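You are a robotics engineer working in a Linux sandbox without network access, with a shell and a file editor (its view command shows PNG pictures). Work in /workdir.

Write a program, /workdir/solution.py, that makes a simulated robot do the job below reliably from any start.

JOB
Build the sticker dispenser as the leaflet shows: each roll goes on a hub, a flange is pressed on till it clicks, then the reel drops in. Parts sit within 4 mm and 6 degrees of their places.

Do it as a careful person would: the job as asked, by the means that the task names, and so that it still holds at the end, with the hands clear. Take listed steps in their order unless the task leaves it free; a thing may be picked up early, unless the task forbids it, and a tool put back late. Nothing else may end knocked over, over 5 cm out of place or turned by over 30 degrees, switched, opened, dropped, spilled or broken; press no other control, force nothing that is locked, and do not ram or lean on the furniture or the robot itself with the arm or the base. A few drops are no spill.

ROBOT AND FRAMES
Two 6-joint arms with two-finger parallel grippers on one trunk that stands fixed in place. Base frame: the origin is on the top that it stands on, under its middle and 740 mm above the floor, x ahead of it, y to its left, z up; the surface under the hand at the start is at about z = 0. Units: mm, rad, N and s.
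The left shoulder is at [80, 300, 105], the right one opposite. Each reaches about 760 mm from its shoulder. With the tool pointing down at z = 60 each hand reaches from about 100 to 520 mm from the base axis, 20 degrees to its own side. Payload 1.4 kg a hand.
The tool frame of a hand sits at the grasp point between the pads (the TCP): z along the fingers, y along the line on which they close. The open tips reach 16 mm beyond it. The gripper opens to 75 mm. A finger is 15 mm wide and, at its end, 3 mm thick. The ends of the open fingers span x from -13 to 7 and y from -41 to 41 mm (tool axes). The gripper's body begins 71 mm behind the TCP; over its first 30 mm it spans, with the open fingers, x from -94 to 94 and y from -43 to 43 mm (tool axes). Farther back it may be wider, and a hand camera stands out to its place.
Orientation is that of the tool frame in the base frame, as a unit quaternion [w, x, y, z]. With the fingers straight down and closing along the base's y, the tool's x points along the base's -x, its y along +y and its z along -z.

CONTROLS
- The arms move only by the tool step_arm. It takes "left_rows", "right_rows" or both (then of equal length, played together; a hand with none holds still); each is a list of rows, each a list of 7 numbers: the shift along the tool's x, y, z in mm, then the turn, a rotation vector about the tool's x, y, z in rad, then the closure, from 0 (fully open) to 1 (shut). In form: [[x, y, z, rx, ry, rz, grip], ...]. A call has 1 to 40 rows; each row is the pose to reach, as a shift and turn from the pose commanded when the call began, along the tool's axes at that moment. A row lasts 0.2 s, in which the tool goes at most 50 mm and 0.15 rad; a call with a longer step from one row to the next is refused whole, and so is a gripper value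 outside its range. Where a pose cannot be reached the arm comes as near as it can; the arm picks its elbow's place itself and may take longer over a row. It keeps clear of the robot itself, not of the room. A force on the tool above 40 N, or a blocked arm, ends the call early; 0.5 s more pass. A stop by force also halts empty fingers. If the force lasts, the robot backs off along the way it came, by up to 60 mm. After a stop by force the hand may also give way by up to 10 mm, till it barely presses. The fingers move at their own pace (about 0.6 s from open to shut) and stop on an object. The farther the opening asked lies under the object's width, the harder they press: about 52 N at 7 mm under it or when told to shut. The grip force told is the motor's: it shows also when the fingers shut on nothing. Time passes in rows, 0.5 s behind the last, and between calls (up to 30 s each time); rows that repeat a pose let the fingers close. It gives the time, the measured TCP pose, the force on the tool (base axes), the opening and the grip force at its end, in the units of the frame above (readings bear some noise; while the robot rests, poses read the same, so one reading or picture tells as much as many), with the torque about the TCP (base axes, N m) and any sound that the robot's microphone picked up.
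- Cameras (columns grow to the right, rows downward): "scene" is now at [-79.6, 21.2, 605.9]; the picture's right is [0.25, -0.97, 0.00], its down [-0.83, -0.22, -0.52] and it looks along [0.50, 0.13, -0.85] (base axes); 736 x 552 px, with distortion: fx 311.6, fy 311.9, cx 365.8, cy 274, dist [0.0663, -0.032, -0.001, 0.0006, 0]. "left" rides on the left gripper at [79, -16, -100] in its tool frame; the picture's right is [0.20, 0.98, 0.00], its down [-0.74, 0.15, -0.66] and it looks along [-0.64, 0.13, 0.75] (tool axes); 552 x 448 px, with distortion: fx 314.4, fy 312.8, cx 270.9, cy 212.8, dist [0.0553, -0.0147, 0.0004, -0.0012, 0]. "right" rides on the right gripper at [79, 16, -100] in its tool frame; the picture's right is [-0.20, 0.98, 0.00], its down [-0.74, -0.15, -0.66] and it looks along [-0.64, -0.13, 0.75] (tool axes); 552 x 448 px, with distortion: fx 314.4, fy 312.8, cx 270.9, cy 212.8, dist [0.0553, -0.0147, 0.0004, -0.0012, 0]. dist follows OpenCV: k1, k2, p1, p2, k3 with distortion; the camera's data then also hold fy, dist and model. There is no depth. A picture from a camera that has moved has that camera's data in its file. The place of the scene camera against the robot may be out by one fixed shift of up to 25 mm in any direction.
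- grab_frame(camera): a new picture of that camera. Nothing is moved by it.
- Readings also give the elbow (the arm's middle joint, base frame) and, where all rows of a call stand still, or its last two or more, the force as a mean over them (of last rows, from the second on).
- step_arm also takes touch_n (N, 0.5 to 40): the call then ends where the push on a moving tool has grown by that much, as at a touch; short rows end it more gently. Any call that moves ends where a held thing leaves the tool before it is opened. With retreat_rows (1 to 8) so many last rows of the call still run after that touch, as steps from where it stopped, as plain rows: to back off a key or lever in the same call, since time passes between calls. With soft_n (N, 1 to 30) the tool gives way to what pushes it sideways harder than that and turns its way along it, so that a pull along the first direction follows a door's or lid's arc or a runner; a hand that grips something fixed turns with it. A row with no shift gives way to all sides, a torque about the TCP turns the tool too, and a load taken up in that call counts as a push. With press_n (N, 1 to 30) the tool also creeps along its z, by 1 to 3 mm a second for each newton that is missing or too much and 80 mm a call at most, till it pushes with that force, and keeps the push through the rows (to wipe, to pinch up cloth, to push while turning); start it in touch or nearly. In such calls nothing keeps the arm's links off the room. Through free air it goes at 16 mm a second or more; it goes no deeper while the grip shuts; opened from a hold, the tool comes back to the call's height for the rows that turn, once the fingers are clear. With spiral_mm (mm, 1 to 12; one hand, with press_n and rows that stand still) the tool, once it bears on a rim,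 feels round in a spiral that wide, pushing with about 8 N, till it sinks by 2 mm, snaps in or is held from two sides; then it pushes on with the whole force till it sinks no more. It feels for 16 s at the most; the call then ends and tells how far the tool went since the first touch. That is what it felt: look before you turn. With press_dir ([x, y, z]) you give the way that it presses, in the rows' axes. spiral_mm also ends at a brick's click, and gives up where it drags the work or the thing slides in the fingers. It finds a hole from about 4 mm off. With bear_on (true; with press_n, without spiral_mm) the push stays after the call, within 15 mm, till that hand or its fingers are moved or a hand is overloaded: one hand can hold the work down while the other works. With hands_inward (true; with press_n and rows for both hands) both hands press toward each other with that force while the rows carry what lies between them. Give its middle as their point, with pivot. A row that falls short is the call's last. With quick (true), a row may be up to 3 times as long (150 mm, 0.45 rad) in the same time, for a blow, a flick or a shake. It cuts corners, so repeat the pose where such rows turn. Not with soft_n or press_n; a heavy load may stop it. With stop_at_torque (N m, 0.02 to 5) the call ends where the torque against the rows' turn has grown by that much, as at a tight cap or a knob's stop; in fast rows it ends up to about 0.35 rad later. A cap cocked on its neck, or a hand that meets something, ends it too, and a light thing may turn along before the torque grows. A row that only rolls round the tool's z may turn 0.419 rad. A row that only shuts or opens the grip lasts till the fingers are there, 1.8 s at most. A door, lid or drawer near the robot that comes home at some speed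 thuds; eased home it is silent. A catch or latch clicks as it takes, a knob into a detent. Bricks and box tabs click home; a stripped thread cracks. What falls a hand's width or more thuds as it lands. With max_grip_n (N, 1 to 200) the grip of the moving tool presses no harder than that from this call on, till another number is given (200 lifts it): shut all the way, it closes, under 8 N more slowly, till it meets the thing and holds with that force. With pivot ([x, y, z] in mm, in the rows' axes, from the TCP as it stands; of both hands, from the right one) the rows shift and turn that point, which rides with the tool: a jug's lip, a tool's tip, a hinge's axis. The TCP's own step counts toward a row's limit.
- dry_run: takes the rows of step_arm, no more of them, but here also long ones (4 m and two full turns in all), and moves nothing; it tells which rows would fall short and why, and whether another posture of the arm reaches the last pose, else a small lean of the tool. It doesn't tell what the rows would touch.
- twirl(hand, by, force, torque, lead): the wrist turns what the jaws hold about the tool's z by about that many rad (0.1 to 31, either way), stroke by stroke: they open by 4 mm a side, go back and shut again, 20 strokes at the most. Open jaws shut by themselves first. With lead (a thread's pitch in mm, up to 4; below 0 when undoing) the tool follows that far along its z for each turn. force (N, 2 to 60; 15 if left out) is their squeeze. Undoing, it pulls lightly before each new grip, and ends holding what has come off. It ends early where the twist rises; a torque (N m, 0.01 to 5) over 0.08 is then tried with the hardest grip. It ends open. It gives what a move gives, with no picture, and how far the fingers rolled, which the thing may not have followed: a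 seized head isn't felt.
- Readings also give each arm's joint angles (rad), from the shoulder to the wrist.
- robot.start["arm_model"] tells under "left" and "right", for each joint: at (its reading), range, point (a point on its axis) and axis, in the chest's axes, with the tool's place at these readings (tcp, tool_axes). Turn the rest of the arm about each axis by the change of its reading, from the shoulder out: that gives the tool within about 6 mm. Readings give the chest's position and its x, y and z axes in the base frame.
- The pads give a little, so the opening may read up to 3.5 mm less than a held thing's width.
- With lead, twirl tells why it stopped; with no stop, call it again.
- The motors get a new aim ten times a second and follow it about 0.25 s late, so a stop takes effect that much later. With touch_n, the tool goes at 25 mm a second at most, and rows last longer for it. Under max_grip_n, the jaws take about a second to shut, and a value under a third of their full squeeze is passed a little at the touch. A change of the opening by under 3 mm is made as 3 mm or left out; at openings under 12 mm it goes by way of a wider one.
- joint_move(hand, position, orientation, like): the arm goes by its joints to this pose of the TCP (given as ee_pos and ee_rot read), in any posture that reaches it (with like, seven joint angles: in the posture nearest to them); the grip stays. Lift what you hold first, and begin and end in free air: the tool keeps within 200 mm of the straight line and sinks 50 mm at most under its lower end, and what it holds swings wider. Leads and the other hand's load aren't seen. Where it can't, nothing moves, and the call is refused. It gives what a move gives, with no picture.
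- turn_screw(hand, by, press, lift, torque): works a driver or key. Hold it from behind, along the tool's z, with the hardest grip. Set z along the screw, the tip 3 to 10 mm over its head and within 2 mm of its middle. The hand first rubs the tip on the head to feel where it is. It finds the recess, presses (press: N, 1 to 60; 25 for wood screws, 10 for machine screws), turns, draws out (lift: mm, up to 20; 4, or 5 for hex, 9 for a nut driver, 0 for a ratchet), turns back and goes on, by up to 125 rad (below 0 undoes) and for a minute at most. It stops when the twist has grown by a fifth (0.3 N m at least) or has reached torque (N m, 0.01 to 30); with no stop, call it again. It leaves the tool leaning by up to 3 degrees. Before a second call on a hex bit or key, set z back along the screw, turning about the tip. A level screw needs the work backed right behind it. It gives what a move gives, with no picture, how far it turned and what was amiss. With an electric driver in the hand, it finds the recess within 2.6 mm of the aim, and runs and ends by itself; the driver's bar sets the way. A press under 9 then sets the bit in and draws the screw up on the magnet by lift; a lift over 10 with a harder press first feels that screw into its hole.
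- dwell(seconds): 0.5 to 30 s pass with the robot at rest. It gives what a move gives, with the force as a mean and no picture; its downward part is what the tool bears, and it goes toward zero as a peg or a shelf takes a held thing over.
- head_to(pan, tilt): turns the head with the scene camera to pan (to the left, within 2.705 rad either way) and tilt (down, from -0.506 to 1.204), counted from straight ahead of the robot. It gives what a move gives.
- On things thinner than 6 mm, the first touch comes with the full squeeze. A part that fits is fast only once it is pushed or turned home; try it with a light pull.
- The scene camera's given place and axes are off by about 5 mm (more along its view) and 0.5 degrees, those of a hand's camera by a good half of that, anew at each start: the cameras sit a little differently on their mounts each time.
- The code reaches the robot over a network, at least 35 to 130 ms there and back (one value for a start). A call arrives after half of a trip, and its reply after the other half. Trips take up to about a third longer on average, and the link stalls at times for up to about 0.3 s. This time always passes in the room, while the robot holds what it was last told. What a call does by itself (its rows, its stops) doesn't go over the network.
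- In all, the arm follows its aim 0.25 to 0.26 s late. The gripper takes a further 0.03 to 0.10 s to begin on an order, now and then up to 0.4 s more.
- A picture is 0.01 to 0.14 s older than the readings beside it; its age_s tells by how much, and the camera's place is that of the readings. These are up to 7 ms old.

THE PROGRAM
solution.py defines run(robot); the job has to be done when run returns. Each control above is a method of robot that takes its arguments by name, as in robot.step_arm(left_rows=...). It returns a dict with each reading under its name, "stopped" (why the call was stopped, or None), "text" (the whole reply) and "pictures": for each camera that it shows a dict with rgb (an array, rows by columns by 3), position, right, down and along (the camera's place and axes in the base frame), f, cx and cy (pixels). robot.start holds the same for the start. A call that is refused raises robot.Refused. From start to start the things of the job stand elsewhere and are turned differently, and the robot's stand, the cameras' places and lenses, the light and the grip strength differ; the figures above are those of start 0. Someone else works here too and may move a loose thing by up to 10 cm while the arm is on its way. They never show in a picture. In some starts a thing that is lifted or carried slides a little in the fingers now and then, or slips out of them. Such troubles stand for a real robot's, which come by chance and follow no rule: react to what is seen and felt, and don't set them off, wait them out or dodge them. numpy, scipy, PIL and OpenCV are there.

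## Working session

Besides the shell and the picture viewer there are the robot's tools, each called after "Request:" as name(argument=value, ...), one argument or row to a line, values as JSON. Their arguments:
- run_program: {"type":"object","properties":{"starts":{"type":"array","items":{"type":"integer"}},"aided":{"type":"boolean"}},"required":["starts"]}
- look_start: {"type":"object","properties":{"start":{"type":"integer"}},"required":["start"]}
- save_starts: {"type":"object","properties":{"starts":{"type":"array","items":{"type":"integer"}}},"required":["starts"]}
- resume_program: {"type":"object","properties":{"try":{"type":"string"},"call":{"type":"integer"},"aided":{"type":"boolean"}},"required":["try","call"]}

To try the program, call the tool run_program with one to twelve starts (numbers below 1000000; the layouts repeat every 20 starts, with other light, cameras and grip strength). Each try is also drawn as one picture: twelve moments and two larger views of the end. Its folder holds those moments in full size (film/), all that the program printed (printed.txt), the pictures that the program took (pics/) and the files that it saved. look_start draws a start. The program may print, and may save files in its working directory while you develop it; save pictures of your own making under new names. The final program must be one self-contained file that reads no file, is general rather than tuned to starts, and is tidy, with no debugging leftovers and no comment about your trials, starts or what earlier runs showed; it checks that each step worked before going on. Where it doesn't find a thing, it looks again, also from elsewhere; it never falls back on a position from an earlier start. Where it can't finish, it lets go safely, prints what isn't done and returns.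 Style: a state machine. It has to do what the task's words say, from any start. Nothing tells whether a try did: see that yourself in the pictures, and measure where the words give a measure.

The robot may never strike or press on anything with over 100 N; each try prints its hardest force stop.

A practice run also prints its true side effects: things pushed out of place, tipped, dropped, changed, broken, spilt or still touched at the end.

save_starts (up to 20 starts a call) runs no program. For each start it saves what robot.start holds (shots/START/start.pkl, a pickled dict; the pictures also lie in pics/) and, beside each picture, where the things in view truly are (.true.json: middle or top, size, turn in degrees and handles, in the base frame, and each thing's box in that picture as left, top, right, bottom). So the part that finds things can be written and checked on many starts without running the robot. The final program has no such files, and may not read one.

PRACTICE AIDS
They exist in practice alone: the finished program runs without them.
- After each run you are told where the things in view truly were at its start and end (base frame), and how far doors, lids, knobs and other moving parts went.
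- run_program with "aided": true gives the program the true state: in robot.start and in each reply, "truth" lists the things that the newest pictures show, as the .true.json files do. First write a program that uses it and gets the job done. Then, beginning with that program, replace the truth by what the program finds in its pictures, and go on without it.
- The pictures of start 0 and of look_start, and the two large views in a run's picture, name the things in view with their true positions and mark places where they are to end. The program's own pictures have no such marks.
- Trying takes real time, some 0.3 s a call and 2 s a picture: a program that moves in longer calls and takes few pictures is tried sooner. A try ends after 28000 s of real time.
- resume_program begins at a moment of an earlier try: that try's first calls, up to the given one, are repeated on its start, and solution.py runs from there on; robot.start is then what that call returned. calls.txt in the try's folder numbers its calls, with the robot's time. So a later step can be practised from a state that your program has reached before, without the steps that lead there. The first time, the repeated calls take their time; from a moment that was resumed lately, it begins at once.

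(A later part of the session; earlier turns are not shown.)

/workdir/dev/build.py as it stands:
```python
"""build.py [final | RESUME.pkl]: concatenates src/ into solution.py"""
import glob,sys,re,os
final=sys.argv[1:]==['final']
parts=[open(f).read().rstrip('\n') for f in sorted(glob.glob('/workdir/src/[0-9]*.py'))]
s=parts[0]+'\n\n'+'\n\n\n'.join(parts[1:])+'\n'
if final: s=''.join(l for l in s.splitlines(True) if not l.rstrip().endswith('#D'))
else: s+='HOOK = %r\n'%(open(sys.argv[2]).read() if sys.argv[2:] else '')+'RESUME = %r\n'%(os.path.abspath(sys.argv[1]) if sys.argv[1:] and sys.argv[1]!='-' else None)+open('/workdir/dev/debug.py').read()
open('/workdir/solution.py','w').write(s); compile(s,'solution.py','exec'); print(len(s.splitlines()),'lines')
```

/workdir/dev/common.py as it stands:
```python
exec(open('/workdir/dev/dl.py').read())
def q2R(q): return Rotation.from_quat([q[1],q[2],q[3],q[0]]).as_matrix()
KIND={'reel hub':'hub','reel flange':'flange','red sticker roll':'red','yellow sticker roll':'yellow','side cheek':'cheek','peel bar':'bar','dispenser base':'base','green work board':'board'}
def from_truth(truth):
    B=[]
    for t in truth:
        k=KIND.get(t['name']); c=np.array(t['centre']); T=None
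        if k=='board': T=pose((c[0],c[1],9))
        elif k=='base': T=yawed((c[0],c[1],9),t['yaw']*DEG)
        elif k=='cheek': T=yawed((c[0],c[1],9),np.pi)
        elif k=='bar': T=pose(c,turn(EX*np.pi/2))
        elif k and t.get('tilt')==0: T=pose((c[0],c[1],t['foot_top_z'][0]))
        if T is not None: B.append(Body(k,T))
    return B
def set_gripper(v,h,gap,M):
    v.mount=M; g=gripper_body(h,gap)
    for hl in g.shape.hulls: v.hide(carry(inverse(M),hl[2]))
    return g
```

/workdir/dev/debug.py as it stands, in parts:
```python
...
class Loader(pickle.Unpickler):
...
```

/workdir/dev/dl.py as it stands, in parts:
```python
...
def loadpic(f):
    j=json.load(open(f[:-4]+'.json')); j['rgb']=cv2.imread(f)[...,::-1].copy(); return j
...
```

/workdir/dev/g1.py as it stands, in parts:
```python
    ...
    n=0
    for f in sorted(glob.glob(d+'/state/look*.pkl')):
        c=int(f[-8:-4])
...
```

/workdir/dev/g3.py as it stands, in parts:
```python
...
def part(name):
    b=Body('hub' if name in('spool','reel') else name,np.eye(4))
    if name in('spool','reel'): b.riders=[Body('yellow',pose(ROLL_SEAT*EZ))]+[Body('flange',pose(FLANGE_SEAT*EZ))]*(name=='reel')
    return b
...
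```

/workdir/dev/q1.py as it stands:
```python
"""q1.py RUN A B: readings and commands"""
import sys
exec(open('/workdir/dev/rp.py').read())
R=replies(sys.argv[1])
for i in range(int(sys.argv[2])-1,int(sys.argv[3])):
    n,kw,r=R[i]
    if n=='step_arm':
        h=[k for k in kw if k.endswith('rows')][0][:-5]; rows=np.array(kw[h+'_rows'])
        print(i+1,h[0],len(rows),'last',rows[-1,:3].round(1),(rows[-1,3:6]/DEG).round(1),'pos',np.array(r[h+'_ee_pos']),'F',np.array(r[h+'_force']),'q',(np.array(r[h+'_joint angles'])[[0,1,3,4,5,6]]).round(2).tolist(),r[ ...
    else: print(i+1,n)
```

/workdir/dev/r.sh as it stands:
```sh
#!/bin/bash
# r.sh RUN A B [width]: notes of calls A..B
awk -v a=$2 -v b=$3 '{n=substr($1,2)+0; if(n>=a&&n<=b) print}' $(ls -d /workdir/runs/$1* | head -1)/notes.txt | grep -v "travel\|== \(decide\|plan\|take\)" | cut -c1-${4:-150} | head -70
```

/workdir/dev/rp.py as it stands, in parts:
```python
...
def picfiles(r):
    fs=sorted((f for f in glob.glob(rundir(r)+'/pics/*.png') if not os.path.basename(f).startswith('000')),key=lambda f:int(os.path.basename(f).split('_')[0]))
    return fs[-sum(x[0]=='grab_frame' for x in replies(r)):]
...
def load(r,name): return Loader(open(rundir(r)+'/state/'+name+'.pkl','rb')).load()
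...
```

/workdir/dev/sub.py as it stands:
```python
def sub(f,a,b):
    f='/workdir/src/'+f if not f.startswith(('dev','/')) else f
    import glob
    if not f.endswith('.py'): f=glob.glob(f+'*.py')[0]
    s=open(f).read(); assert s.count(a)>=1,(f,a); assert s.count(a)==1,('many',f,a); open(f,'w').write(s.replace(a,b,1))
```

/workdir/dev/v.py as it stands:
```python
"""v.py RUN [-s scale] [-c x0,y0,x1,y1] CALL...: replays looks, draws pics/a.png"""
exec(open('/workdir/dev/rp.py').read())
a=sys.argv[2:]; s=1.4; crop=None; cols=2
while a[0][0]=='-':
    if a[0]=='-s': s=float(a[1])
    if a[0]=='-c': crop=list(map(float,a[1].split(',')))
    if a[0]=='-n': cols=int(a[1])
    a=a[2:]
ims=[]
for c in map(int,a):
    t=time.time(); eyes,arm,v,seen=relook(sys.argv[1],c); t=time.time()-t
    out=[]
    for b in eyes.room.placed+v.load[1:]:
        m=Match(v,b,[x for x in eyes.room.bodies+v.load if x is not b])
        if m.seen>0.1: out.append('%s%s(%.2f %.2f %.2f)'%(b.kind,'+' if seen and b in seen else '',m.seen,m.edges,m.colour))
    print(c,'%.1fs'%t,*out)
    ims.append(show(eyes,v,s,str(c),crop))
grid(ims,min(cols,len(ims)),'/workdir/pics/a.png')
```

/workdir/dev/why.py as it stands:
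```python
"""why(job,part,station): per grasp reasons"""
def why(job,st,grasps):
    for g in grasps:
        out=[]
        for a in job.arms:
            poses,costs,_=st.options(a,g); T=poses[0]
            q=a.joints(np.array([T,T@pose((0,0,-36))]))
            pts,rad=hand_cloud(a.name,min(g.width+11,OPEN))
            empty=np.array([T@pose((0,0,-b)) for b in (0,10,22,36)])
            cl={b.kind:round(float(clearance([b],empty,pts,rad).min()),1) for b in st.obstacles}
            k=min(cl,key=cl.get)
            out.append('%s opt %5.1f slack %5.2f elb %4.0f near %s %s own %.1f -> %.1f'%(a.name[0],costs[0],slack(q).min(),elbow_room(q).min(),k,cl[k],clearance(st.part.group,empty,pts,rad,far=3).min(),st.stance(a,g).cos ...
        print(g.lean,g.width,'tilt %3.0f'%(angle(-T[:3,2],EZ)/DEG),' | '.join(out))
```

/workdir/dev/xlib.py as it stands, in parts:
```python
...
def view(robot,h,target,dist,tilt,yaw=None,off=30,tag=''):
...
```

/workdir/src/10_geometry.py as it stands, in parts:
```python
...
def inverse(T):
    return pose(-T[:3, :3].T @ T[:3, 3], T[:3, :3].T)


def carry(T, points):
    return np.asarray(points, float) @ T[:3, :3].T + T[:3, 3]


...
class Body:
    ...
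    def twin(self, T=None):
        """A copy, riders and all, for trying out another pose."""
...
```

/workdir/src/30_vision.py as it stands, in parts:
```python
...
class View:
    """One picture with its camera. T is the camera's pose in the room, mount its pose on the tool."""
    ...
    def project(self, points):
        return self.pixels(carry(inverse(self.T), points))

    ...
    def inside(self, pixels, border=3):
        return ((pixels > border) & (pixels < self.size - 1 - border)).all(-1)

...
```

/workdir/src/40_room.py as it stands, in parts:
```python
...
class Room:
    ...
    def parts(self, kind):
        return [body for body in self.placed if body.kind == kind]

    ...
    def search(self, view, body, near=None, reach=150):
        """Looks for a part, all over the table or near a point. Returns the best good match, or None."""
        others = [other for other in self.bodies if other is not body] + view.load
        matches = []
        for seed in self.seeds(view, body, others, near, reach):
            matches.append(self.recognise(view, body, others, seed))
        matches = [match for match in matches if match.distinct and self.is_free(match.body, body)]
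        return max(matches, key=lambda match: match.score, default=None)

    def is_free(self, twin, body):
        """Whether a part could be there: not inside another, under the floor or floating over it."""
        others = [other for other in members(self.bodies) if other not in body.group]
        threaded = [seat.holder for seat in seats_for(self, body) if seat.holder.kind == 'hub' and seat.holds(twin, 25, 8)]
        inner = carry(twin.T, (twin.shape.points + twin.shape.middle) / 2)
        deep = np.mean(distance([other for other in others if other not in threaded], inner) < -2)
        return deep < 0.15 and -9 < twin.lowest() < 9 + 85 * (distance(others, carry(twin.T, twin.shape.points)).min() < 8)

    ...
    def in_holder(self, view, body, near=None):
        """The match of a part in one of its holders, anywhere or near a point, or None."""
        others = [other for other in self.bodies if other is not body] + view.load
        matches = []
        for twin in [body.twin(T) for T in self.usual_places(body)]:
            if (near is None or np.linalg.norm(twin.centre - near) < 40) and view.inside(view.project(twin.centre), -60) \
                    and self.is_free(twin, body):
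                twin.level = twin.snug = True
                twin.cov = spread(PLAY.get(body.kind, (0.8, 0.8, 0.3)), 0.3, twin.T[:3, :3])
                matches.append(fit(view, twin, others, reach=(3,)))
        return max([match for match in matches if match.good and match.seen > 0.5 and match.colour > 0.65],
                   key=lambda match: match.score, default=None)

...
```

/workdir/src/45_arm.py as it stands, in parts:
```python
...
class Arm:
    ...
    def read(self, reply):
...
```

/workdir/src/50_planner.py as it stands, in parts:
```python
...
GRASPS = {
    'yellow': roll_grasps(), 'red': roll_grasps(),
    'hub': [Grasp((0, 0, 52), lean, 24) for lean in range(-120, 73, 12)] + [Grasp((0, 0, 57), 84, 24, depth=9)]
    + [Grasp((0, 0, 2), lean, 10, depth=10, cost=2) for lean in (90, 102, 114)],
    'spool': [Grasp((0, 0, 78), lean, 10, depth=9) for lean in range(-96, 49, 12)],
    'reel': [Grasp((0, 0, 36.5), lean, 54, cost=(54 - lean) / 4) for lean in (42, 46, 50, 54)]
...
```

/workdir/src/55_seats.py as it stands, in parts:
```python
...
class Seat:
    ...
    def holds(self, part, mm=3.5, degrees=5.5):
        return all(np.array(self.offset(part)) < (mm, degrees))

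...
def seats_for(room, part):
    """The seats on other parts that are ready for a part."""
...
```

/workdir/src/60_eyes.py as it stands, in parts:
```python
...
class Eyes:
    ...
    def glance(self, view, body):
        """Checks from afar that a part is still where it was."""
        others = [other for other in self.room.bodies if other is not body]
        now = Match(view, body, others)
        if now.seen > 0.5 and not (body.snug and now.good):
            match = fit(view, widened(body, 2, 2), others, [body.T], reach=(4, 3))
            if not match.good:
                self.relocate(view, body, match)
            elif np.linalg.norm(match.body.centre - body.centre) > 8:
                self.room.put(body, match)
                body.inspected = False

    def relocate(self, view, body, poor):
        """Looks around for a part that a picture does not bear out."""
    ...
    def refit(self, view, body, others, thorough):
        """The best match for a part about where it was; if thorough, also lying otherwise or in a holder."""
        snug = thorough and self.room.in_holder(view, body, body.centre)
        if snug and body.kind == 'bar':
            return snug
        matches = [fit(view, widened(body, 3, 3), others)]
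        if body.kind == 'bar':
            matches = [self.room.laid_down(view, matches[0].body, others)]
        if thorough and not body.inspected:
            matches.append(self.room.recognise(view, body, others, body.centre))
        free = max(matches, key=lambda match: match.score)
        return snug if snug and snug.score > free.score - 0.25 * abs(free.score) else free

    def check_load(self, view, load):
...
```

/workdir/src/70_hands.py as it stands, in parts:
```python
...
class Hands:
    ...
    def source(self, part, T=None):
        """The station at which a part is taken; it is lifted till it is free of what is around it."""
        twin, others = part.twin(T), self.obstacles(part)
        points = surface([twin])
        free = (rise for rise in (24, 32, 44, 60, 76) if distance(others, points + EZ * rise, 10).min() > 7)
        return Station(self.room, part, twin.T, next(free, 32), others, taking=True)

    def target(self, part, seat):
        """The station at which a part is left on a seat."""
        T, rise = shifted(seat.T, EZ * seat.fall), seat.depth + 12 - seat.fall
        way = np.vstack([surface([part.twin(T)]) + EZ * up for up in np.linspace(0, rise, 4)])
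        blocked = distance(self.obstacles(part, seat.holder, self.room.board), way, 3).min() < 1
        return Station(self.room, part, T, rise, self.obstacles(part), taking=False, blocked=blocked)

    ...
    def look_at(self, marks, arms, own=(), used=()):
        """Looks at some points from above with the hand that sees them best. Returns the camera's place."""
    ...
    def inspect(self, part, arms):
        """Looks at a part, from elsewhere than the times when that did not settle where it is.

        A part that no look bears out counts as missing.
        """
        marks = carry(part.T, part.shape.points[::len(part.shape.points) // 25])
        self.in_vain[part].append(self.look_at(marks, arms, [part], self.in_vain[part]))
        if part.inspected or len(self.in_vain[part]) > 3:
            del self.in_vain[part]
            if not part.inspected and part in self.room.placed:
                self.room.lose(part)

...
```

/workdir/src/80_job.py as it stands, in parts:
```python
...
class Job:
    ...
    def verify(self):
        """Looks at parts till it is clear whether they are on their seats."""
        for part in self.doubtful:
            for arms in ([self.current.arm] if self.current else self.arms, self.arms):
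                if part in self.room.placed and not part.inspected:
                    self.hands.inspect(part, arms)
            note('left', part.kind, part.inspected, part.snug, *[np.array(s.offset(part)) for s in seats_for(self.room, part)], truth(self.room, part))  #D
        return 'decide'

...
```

```bash
cd /workdir; python3 - <<'E'
exec(open('/workdir/dev/rp.py').read()); exec(open('/workdir/dev/why.py').read())
job=load('039_start68','job_plan0071'); part=job.parts[0]; job.arms=job.arms[1:]
gs=[g for g in GRASPS['cheek'] if g.width==10 and abs(g.lean)<=24]
why(job,job.hands.source(part),gs); print(); why(job,job.hands.target(part,job.seats[0]),gs)
E
dev/r.sh 039_start65 318 375 170 | grep -v "== \|travel\|overview"
```

```text
-24 10 tilt  24 r opt   0.7 slack  0.24 elb  177 near board 20.0 own 3.0 -> 1.1
-24 10 tilt  24 r opt   inf slack -0.14 elb  128 near board 20.0 own 3.0 -> inf
-12 10 tilt  12 r opt   1.2 slack  0.17 elb  171 near board 20.0 own 3.0 -> 1.6
-12 10 tilt  12 r opt   inf slack  0.01 elb  151 near board 20.0 own 3.0 -> inf
0 10 tilt   0 r opt   2.5 slack  0.08 elb  156 near board 20.0 own 3.0 -> 2.9
0 10 tilt   0 r opt   1.9 slack  0.13 elb  169 near board 20.0 own 3.0 -> 2.3
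12 10 tilt  12 r opt   inf slack -0.05 elb  127 near board 20.0 own 3.0 -> inf
12 10 tilt  12 r opt   0.9 slack  0.22 elb  180 near board 20.0 own 3.0 -> 1.3
24 10 tilt  24 r opt   inf slack -0.21 elb  100 near board 20.0 own 3.0 -> inf
24 10 tilt  24 r opt   0.6 slack  0.28 elb  186 near board 20.0 own 3.0 -> 1.0

-24 10 tilt  24 r opt   inf slack -0.55 elb   58 near board 20.0 own 3.0 -> inf
-24 10 tilt  24 r opt   0.5 slack  0.55 elb  214 near board 20.0 own 3.0 -> 0.9
-12 10 tilt  12 r opt   inf slack -0.36 elb  121 near board 20.0 own 3.0 -> inf
-12 10 tilt  12 r opt   0.1 slack  0.29 elb  189 near board 20.0 own 3.0 -> 0.5
0 10 tilt   0 r opt   inf slack -0.29 elb  159 near board 20.0 own 3.0 -> inf
0 10 tilt   0 r opt   inf slack -0.02 elb  140 near board 20.0 own 3.0 -> inf
12 10 tilt  12 r opt   inf slack -0.23 elb  175 near board 20.0 own 3.0 -> inf
12 10 tilt  12 r opt   inf slack -1.00 elb  113 near board 20.0 own 3.0 -> inf
24 10 tilt  24 r opt   inf slack -0.20 elb  177 near board 20.0 own 3.0 -> inf
24 10 tilt  24 r opt   inf slack -1.00 elb  271 near board 20.0 own 3.0 -> inf
[321 520s]   look 113 r [-0.3 -0.2  0. ] [-0.2  0.  -0. ] hbB
[321 520s] align [0.6 0.1 1.3] -> [1.2 0.4 1.3] [-0.3 -0.   0.6]
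[323 524s]   look 114 r [ 0.6 -0.3  0.8] [-0.1 -0.1 -0. ] hbB
[323 524s] entered 0 15.55 of 24 [-3.2 -2.7 -3.1] spot [-0.1 -0.4  0. ] off [-1.4 -0.2  0. ]
[324 526s] seated -0.29 [ 0.2 -0.4  0.5]
[325 528s] press 7 None -2.68 [-3.3 -2.6  4. ] [ 1.  -1.   2.4] [-0.   0.1 -0.2]
[329 534s]   look 115 r [-1.2  0.3 -0.8] [-0.4  0.3  0.2] bB
[331 537s]   look 116 r [-0.1  0.6  0.7] [-0.2  0.  -0.2] bBh bar[ 0.7 -0.6  0.3] hub*[ 0.  -0.6 -0.7]
[331 537s] left hub True True [0.9 0.2] true [47.  17.  64.5] err [-0.1 -0.1 -0.3]
[332 537s] PLAN the bar | bar [247.9  34.9  23. ] right lean 75 cost 9.16 to [338.9  35.2  48.3] base
[334 543s]   look 118 r [ 1.2 -1.6 -1.3] [-0.5 -0.1 -0.2] bB
[334 543s] take miss 36.0 [2.2 1.  4. ] [ 0.3 -0.1 -0.1]
[336 545s]   look 119 r [ 0.3 -0.5  0.1] [-0.1 -0.1 -0. ] bB
[336 545s] take miss 22 [0.4 0.2 0.3] [0.2 0.  0. ]
[338 547s] at grasp [-0.4 -0.6 -0.5]
[339 548s] gap 10.9 11 52.5
[341 550s]   look 120 r [ 0.  -0.6 -1.6] [-0.3  0.1 -0. ] b
[343 554s]   look 121 r [-0.8  1.   0.3] [-0.1  0.   0.2] b
[343 554s] bring [-0.  -0.1  0. ] [-0.  0. -0.]
[345 556s]   look 122 r [ 0.  -0.1  0.5] [ 0.  -0.  -0.2] b
[347 557s]   look 123 r [-0.4  0.1 -0.7] [-0.2 -0.   0.1] b
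[347 557s] align [0.7 0.7 0.7] -> [1.2 0.5 1.6] [ 0.4 -0.  -0.4]
[349 560s]   look 124 r [-0.1  0.3  0.4] [-0.1 -0.1  0.2] b
[349 560s] entered 0 6.71 of 16 [-3.1 -5.5 -1.2] spot [-0.1 -0.4  0. ] off [-1.3 -1.6  0. ]
[350 562s] seated 2.03 [0.1 0.4 3. ]
[351 564s] press 7 None 1.28 [-3.7 -4.5  4. ] [ 1.9 -0.6  0.7] [-0.  -0.4 -0. ]
[352 566s] press 13 None -0.37 [ 1.   1.9 12.7] [2.1 0.6 1.6] [ 0.4 -0.3 -0.2]
[356 573s]   look 125 r [ 0.  -0.1 -0.6] [-0.2 -0.1 -0.1] bB bar*[ 0.1  1.3 -0.1]
[356 573s] left bar True True [1.1 0.3] true [ -1.  -30.   39.5] err [ 0.1 -0.1 -0.1]
[359 580s]   look 127 r [-0.8 -0.1 -0.7] [-0.1 -0.4  0. ] bhB hub*[ 0.9  0.5 -0.5]
[359 580s] left hub True False [1.  0.9] true [-47.   18.   64.5] err [0.6 0.  0.4]
[361 587s]   look 128 r [-1.2  2.3  1.2] [-0.2  0.   0.1] bhhB hub*[-44.   20.1  13.6]
[361 587s] left hub True False [3.5 4.9] true [47.  17.  64.5] err [-0.9  0.1  2.9]
[361 587s] left bar True True [1.4 0. ] true [ -1.  -30.   39.5] err [ 0.3  0.5 -0.2]
[362 587s] PLAN the red reel | hub [385.9 -12.7  70.3] right lean 66 cost 5.83 to [387.   32.1  73.6] base
[364 591s]   look 130 r [-0.3  0.4  0.1] [-0.3  0.   0.1] bh hub[0.4 0.1 3.2]
[364 591s] take miss 36.0 [0.3 0.8 8.5] [ 4.7 -1.1 -0.5]
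[366 593s]   look 131 r [ 0.5 -0.4  0.7] [-0.1 -0.  -0. ] bh
[366 593s] take miss 22 [0.  0.2 0.3] [ 0.3 -0.   0.1]
[368 597s] at grasp [-0.5  0.2 -0.4]
[369 598s] gap 53.3 54 25.0
[371 601s]   look 132 r [ 0.6 -0.4 -0.1] [-0.2 -0.1 -0.1] hb hub[-0.1 -0.1  2.3]
[373 603s]   look 133 r [-0.7  1.1  1.2] [-0.2 -0.3  0.1] hb
[373 603s] bring [ 0.1 -0.4  0.1] [0.1 0.  0. ]
[375 606s]   look 134 r [ 0.1  0.  -0.1] [-0.1  0.  -0. ] hb
```

```bash
cd /workdir; dev/r.sh 039_start65 356 362 170; python3 dev/v.py 039_start65 -s 1.2 -n 2 359 361 364 366
```

```text
[356 573s]   look 125 r [ 0.  -0.1 -0.6] [-0.2 -0.1 -0.1] bB bar*[ 0.1  1.3 -0.1]
[356 573s] == verify (830/1012)
[356 573s] left bar True True [1.1 0.3] true [ -1.  -30.   39.5] err [ 0.1 -0.1 -0.1]
[357 573s]   overview 126
[357 573s] == check (831/1013)
[357 573s] == verify (831/1013)
[359 580s]   look 127 r [-0.8 -0.1 -0.7] [-0.1 -0.4  0. ] bhB hub*[ 0.9  0.5 -0.5]
[359 580s] left hub True False [1.  0.9] true [-47.   18.   64.5] err [0.6 0.  0.4]
[361 587s]   look 128 r [-1.2  2.3  1.2] [-0.2  0.   0.1] bhhB hub*[-44.   20.1  13.6]
[361 587s] left hub True False [3.5 4.9] true [47.  17.  64.5] err [-0.9  0.1  2.9]
[361 587s] left bar True True [1.4 0. ] true [ -1.  -30.   39.5] err [ 0.3  0.5 -0.2]
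[362 587s]   overview 129
[362 587s] PLAN the red reel | hub [385.9 -12.7  70.3] right lean 66 cost 5.83 to [387.   32.1  73.6] base
359 2.4s base+(0.66 0.67 0.81) hub+(0.96 0.79 0.76) hub(0.50 0.33 0.71) bar+(0.86 0.44 0.98)
361 1.1s base+(0.34 0.68 0.83) hub+(0.71 0.61 0.62) hub+(0.89 0.59 0.76) bar+(0.76 0.49 0.92)
364 0.8s base+(0.57 0.65 0.62) hub+(0.66 0.67 0.58)
366 0.4s base+(0.49 0.66 0.57) hub+(0.59 0.65 0.51)
```

View /workdir/pics/a.png

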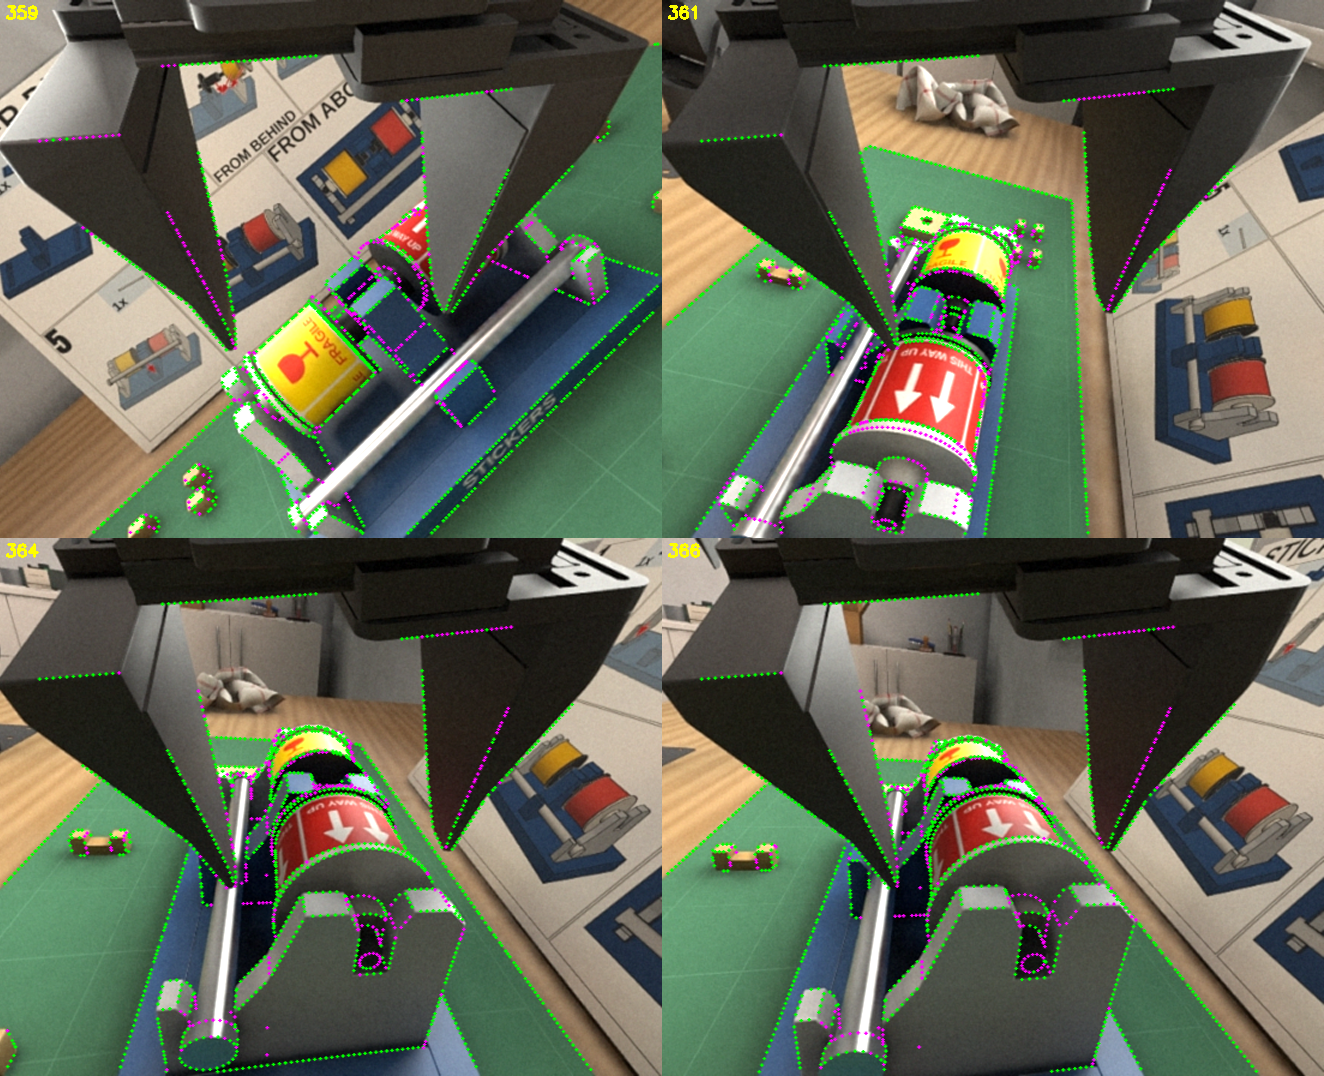

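```bash
cd /workdir; python3 - <<'E'
exec(open('/workdir/dev/sub.py').read())
sub('60',"""        if not match.good:
            self.relocate(view, body, match)
            return False
        if match.seen < 0.55""","""        if not match.good:
            if now.seen > 0.5:
                self.relocate(view, body, match)
            return False
        if match.seen < 0.55""")
sub('60',"""        snug = thorough and self.room.in_holder(view, body, body.centre)
        if snug and body.kind == 'bar':
            return snug
        matches = [""","""        matches = [""")
sub('60',"""        return snug if snug and snug.score > free.score - 0.25 * abs(free.score) else free
""","""        snug = thorough and self.room.in_holder(view, body, np.array([body.centre, free.body.centre]))
        return snug if snug and (body.kind == 'bar' or snug.score > free.score - 0.25 * abs(free.score)) else free
""")
sub('40','anywhere or near a point, or None."""','anywhere or near some points, or None."""')
sub('40',"""            if (near is None or np.linalg.norm(twin.centre - near) < 40) and view.inside(view.project(twin.centre), -60) \\
                    and self.is_free(twin, body):""","""            close = near is None or np.linalg.norm(twin.centre - near, axis=1).min() < 40
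            if close and view.inside(view.project(twin.centre), -60) and self.is_free(twin, body):""")
sub('70',"""        self.in_vain[part].append(self.look_at(marks, arms, [part], self.in_vain[part]))
""","""        used = self.in_vain[part] + [(arm.T @ arm.mount)[:3, 3] for arm in arms]
        self.in_vain[part].append(self.look_at(marks, arms, [part], used))
""")
sub('80','''"""Looks at parts till it is clear whether they are on their seats."""''','''"""Looks at parts till it is clear whether they are on their seats. One that seems just off is looked at again."""''')
sub('80',"""                if part in self.room.placed and not part.inspected:
                    self.hands.inspect(part, arms)
""","""                if any(seat.holds(part, 15, 20) and not seat.holds(part) for seat in seats_for(self.room, part)):
                    part.inspected = False
                if part in self.room.placed and not part.inspected:
                    self.hands.inspect(part, arms)
""")
E
python3 dev/build.py; python3 dev/v.py 039_start65 359 361 | head; dev/r.sh 039_start60 186 262 150 | grep -v "== \|travel\|overview" | head -50
```

```text
2646 lines
359 1.9s base+(0.65 0.67 0.81) hub+(0.96 0.79 0.76) hub(0.32 0.62 0.75) bar+(0.86 0.43 0.98)
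361 1.1s base+(0.34 0.68 0.83) hub+(0.70 0.62 0.62) hub+(0.91 0.65 0.78) bar+(0.76 0.49 0.92)
[186 305s] workplaces [29.9 32.7]
[186 305s] PLAN the hub for the red roll | hub [340.3 317.4  54.9] left lean -12 cost 4.41 to [338.2 -52.6  11. ] board
[188 311s]   look 64 l [ 0.4 -0.2  2. ] [-0.4 -0.6  0.3] bhr red[-1.5 -0.6  1.2]
[188 311s] take miss 36.0 [1.4 1.1 2.2] [ 0.6 -0.2 -0.4]
[190 314s] at grasp [ 0.7 -0.4  1.2]
[191 316s] gap 23.0 24 51.2
[193 318s]   look 65 l [ 0.2 -0.7  0.1] [-0.2 -0.3  0. ] hbr hub[ 0.8  0.1 -0.3]
[195 324s]   look 66 l [-2.2  0.2 -3.1] [ 1.1 -0.2 -0.3] h
[195 324s] bring [-0.1  0.   0. ] [ 0.1 -0.1  0. ]
[197 326s]   look 67 l [ 0.3  0.7 -0.7] [ 0.3 -0.3  0. ] h
[200 328s]   look 68 l [ 0.7  0.9 -0.8] [ 0.3 -0.1  0.1] h
[200 328s] align [-0.3 -0.7 -0.2] -> [-1.  -1.8  0.6] [-0.3 -0.  -0. ]
[202 329s]   look 69 l [ 0.   0.4 -0.4] [ 0.1 -0.1  0. ] h
[202 329s] align [-0.3  0.5 -0.7] -> [-0.5  0.1 -0.2] [-0.  0. -0.]
[204 331s]   look 70 l [-0.4  0.1 -0.7] [ 0.2 -0.1 -0.1] h
[204 331s] entered 0 10.3 of 10 [ 2.2 -2.3  3.1] spot [-0.3  0.2  0. ] off [ 0.6 -0.4  0. ]
[209 335s]   look 71 l [-0.7  0.6 -1.4] [ 0.4 -0.1 -0.1] h
[209 335s] align [-0.7 -0.7  0.8] -> [-0.1 -1.7  2.2] [-0.5 -0.1 -0. ]
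[211 336s]   look 72 l [0.8 0.4 0. ] [ 0.2 -0.2 -0. ] h
[211 336s] align [0.4 0.4 1.1] -> [-0.7 -0.2  1.1] [-0.2  0.2 -0. ]
[213 338s]   look 73 l [0.7 0.4 0.3] [ 0.  -0.2  0. ] h
[213 338s] entered 1 10.26 of 10 [-3.   3.2 -0.8] spot [-1.4  1.   0. ] off [ 0.3 -0.1  0. ]
[216 340s]   look 74 l [-0.1  0.4 -1.1] [ 0.3 -0.1 -0. ] h
[216 340s] align [-0.3  0.7 -0.9] -> [-0.3 -0.   0.3] [-0.4  0.2 -0. ]
[218 342s]   look 75 l [-0.6  0.2 -0.5] [ 0.2 -0.2 -0.1] h
[218 342s] entered 2 10.03 of 10 [ 1.  -1.3  3. ] spot [ 0.7 -0.5 -0. ] off [-0.2 -0.1  0. ]
[221 344s]   look 76 l [-0.5 -0.5 -0.4] [ 0.1 -0.1 -0.1] h
[221 344s] align [ 1.   0.2 -0.1] -> [1.3 0.5 0.3] [-0.2 -0.  -0. ]
[225 346s]   look 77 l [-0.1  0.  -0.2] [ 0.2 -0.3 -0. ] h
[225 346s] align [-0.1 -0.2  0.4] -> [-0.2 -0.4  0.7] [-0.1  0.2 -0. ]
[227 349s]   look 78 l [-0.   0.1  0.2] [ 0.1 -0.2 -0.1] h
[227 349s] entered 3 10.01 of 10 [-1.6  0.5  2.2] spot [0.4 1.3 0. ] off [-0.4  1.1  0. ]
[232 352s]   look 79 l [-0.2  0.3 -0.6] [ 0.4 -0.2 -0. ] h
[232 352s] align [-2.1  1.2 -0.8] -> [-2.2  0.5 -0.2] [-0.1  0.5 -0. ]
[235 354s]   look 80 l [-0.4  0.1 -0.5] [ 0.1 -0.1 -0. ] h
[235 354s] align [-0.7 -0.  -0. ] -> [-0.4 -0.3  0.5] [-0.2  0.1 -0. ]
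[237 357s]   look 81 l [0.2 0.1 0.1] [ 0.1 -0.2 -0. ] h
[237 357s] entered 4 10.08 of 10 [ 1.4 -1.9  3.5] spot [0.4 1.3 0. ] off [ 0.8 -0.8  0. ]
[240 358s]   look 82 l [-0.6 -0.2 -0.7] [ 0.1 -0.  -0. ] h
[240 358s] align [-0.9 -0.5  0.3] -> [-0.3 -0.5  1.1] [-0.4 -0.1 -0. ]
[242 361s]   look 83 l [ 0.3  0.4 -0.2] [ 0.2 -0.3 -0.1] h
[242 361s] entered 5 10.28 of 10 [ 3.  -3.7  3.7] spot [0.4 1.3 0. ] off [-0.5  0.9  0. ]
[247 364s]   look 84 l [ 0.7  0.9 -0.6] [ 0.4 -0.3  0.1] h
[247 364s] align [-0.5  1.1  0.1] -> [-1.5 -0.2  0.7] [-0.2  0.4 -0. ]
[251 367s]   look 85 l [ 0.  -0.1  0.1] [ 0.1 -0.3 -0.1] h
[251 367s] align [ 1.5 -1.3  2.2] -> [ 1.2 -1.3  2.1] [-0.4 -0.1 -0. ]
[254 368s]   look 86 l [-0.2 -0.5 -0.1] [ 0.  -0.1 -0. ] h
[254 368s] align [-0.   0.1  0.5] -> [0.1 0.6 0.6] [-0.1  0.1 -0. ]
[256 371s]   look 87 l [-0.5  0.4 -0.8] [ 0.2 -0.1 -0.1] h
[256 371s] entered 6 3.35 of 10 [ 2.9 -2.7  0.7] spot [0.4 1.3 0. ] off [-0.7 -0.6  0. ]
```

```bash
cd /workdir; python3 dev/v.py 039_start63 -s 1.1 -n 2 217 219 223 227; python3 dev/q1.py 039_start63 215 230
```

```text
217 0.7s bar+(0.15 0.53 0.75) hub+(1.00 0.54 0.94)
219 0.7s base+(0.27 0.62 0.64) bar+(0.19 0.56 0.69) hub+(0.69 0.52 0.91)
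223 0.7s base+(0.23 0.66 0.76) bar+(0.22 0.64 0.69) hub+(0.93 0.58 0.89)
227 0.7s base+(0.26 0.62 0.68) bar+(0.18 0.62 0.69) hub+(0.73 0.57 0.91)
215 r 40 last [ 191.9  100.2 -101.4] [  9.1  56.4 159.1] pos [390.2 149.3 269.2] F [-4.5 -4.3 -6.9] q [0.87, 0.4, 1.14, 0.57, 1.15, -0.87] 
216 r 9 last [79.9 42.7 90.1] [-8.4  6.1 -7.6] pos [412.4 188.3 156.7] F [-7.5 -9.9 -5.7] q [0.9, 0.65, 1.09, 0.54, 1.17, -1.07] 
217 grab_frame
218 r 9 last [40.4 27.9 31.1] [-3.5  2.1  3.1] pos [418.7 183.2 104.1] F [-2.7 -3.2 -1.7] q [0.88, 0.72, 1.14, 0.5, 1.16, -1.07] 
219 grab_frame
220 r 2 last [ 1.1 -0.5  0.7] [-1.3  0.8  1. ] pos [420.5 182.6 102.3] F [-9.8 -9.8 -4.1] q [0.88, 0.74, 1.09, 0.55, 1.16, -1.06] 
221 dwell
222 r 7 last [-12.4  -6.3 -15.1] [-0.9  0.7  0.3] pos [418.  179.4 120.5] F [-3.2 -4.  -2.8] q [0.88, 0.75, 1.0, 0.66, 1.17, -1.06] 
223 grab_frame
224 r 2 last [-25.6 -18.2 -27. ] [ 6.5 -3.3 -3.8] pos [418.3 180.1 155.3] F [-6.5 -6.1 -5.2] q [0.88, 0.64, 1.12, 0.52, 1.17, -1.07] 
225 grab_frame
226 r 10 last [34.2 30.4 36.9] [-4.1  2.1  2.2] pos [421.8 183.1 107.4] F [-7.5 -7.1 -1.7] q [0.88, 0.72, 1.14, 0.5, 1.17, -1.07] 
227 grab_frame
228 r 2 last [-1.2 -1.3 -0.4] [-0.3 -0.5  1. ] pos [421.5 183.8 106.9] F [ 4.4  5.8 -0.3] q [0.88, 0.73, 1.12, 0.51, 1.16, -1.06] 
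229 r 2 last [-4.5 -3.7 -2.7] [ 0.7 -0.3 -0.8] pos [420.7 186.1 109.7] F [2.5 1.7 0.2] q [0.88, 0.73, 1.11, 0.51, 1.17, -1.06] 
230 r 1 last [3.7 1.5 0.1] [-0.3  0.2  0.3] pos [421.3 183.7 106.6] F [-7.7 -8.7 -4.3] q [0.88, 0.73, 1.12, 0.52, 1.16, -1.06] 
```

View /workdir/pics/a.png

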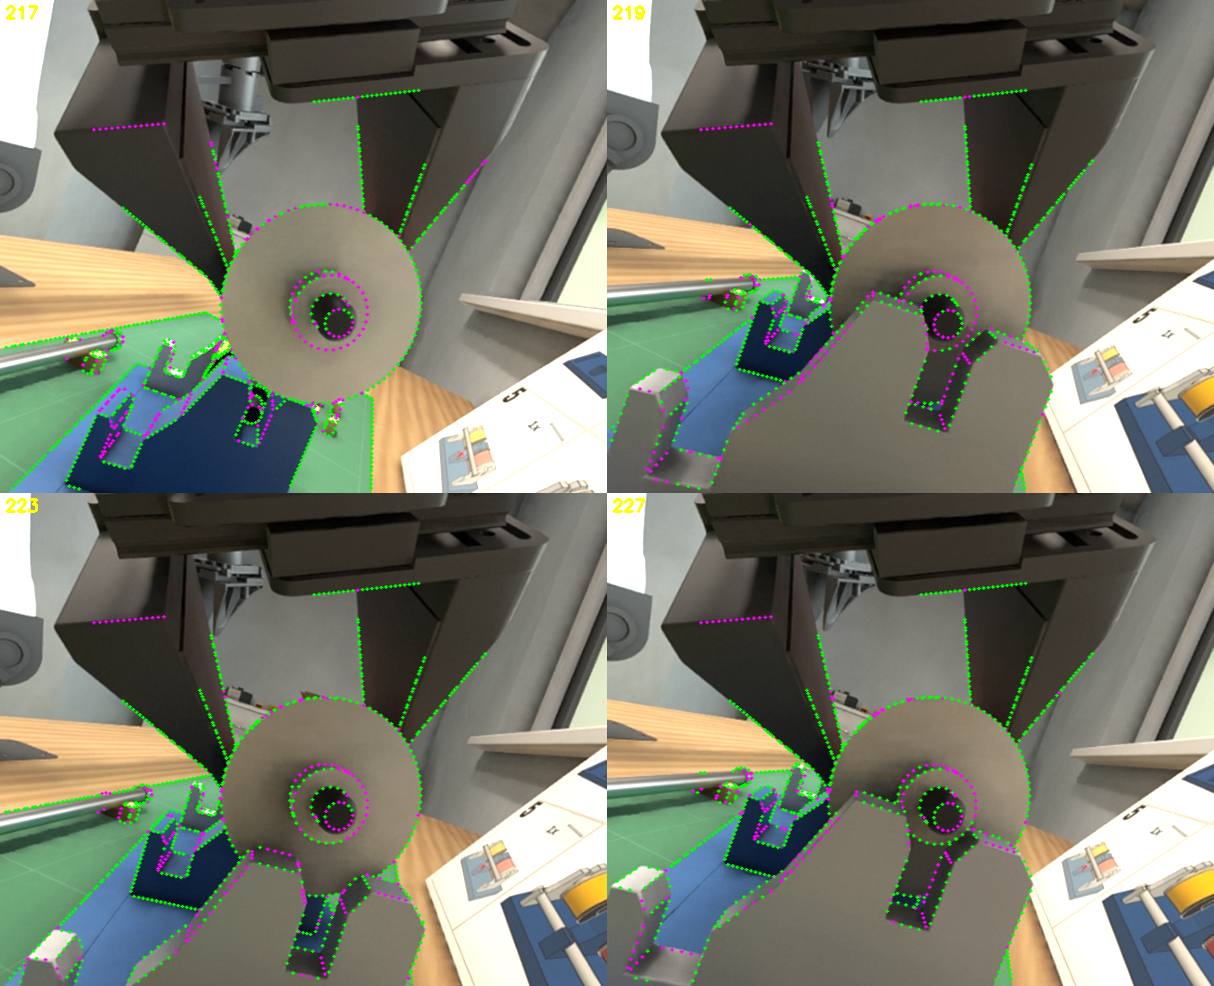

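View /workdir/runs/039_start70/film.png

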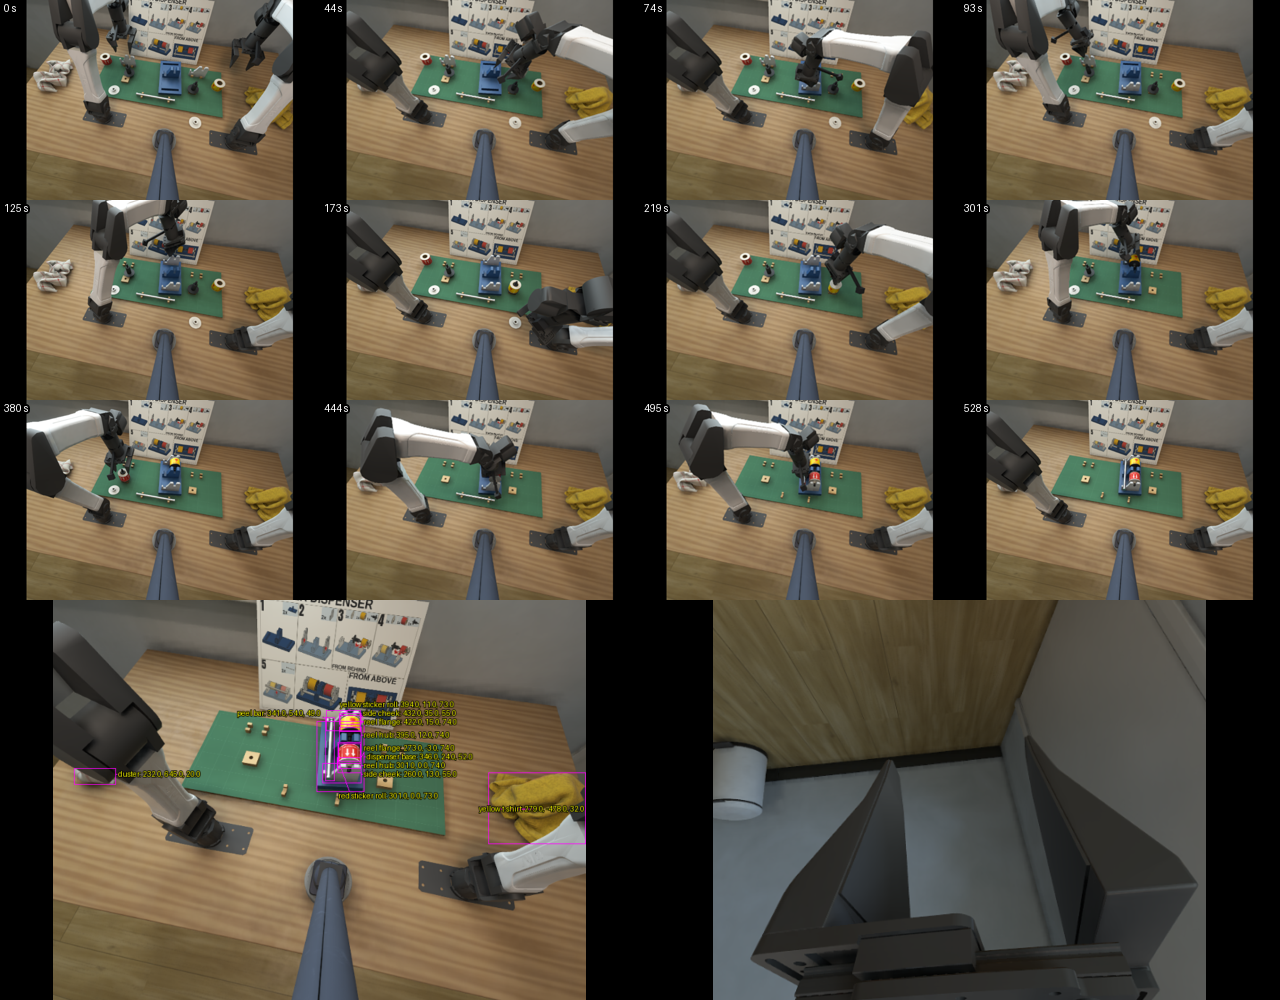

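```bash
cd /workdir; cat > /tmp/lf.py <<'E'
exec(open('/workdir/dev/rp.py').read())
def note(*a): pass
seen={}
for r in sorted(glob.glob('/workdir/runs/03[249]*')):
    s=int(r.split('start')[1])%20
    if s in seen: continue
    best=(0,None)
    fs=picfiles(r)
    for f in sorted(glob.glob(r+'/state/look*.pkl'))[:60:2]:
        eyes,arm,k=Loader(open(f,'rb')).load(); L=eyes.room.leaflet
        if not L: continue
        u,v=np.meshgrid(np.linspace(210,-210,300),np.linspace(1,0,212)); P=carry(L.T,np.stack([150*v,u,4+257*v],2))
        T=arm.T@arm.mount; c=carry(inverse(T),P[106::10,::10].reshape(-1,3))
        sc=((abs(c[:,:2])<c[:,2:]*(0.85,0.68)).all(1)).mean()
        if sc>best[0]: best=(sc,(k,T,P))
    if best[1]:
        k,T,P=best[1]; pic=loadpic(fs[k-1]); v=View(pic); v.T=T; px=np.float32(v.project(P))
        im=cv2.remap(np.ascontiguousarray(pic['rgb'][...,::-1]),px[...,0],px[...,1],cv2.INTER_LINEAR); cv2.putText(im,str(s),(5,15),0,0.6,(0,255,0),2); seen[s]=im
ims=[seen[k] for k in sorted(seen)]; ims+=[ims[0]*0]*(20-len(ims))
cv2.imwrite('/workdir/pics/a.png',np.vstack([np.hstack(ims[i:i+5]) for i in range(0,20,5)]))
E
python3 /tmp/lf.py
```

```text
(no output)
```

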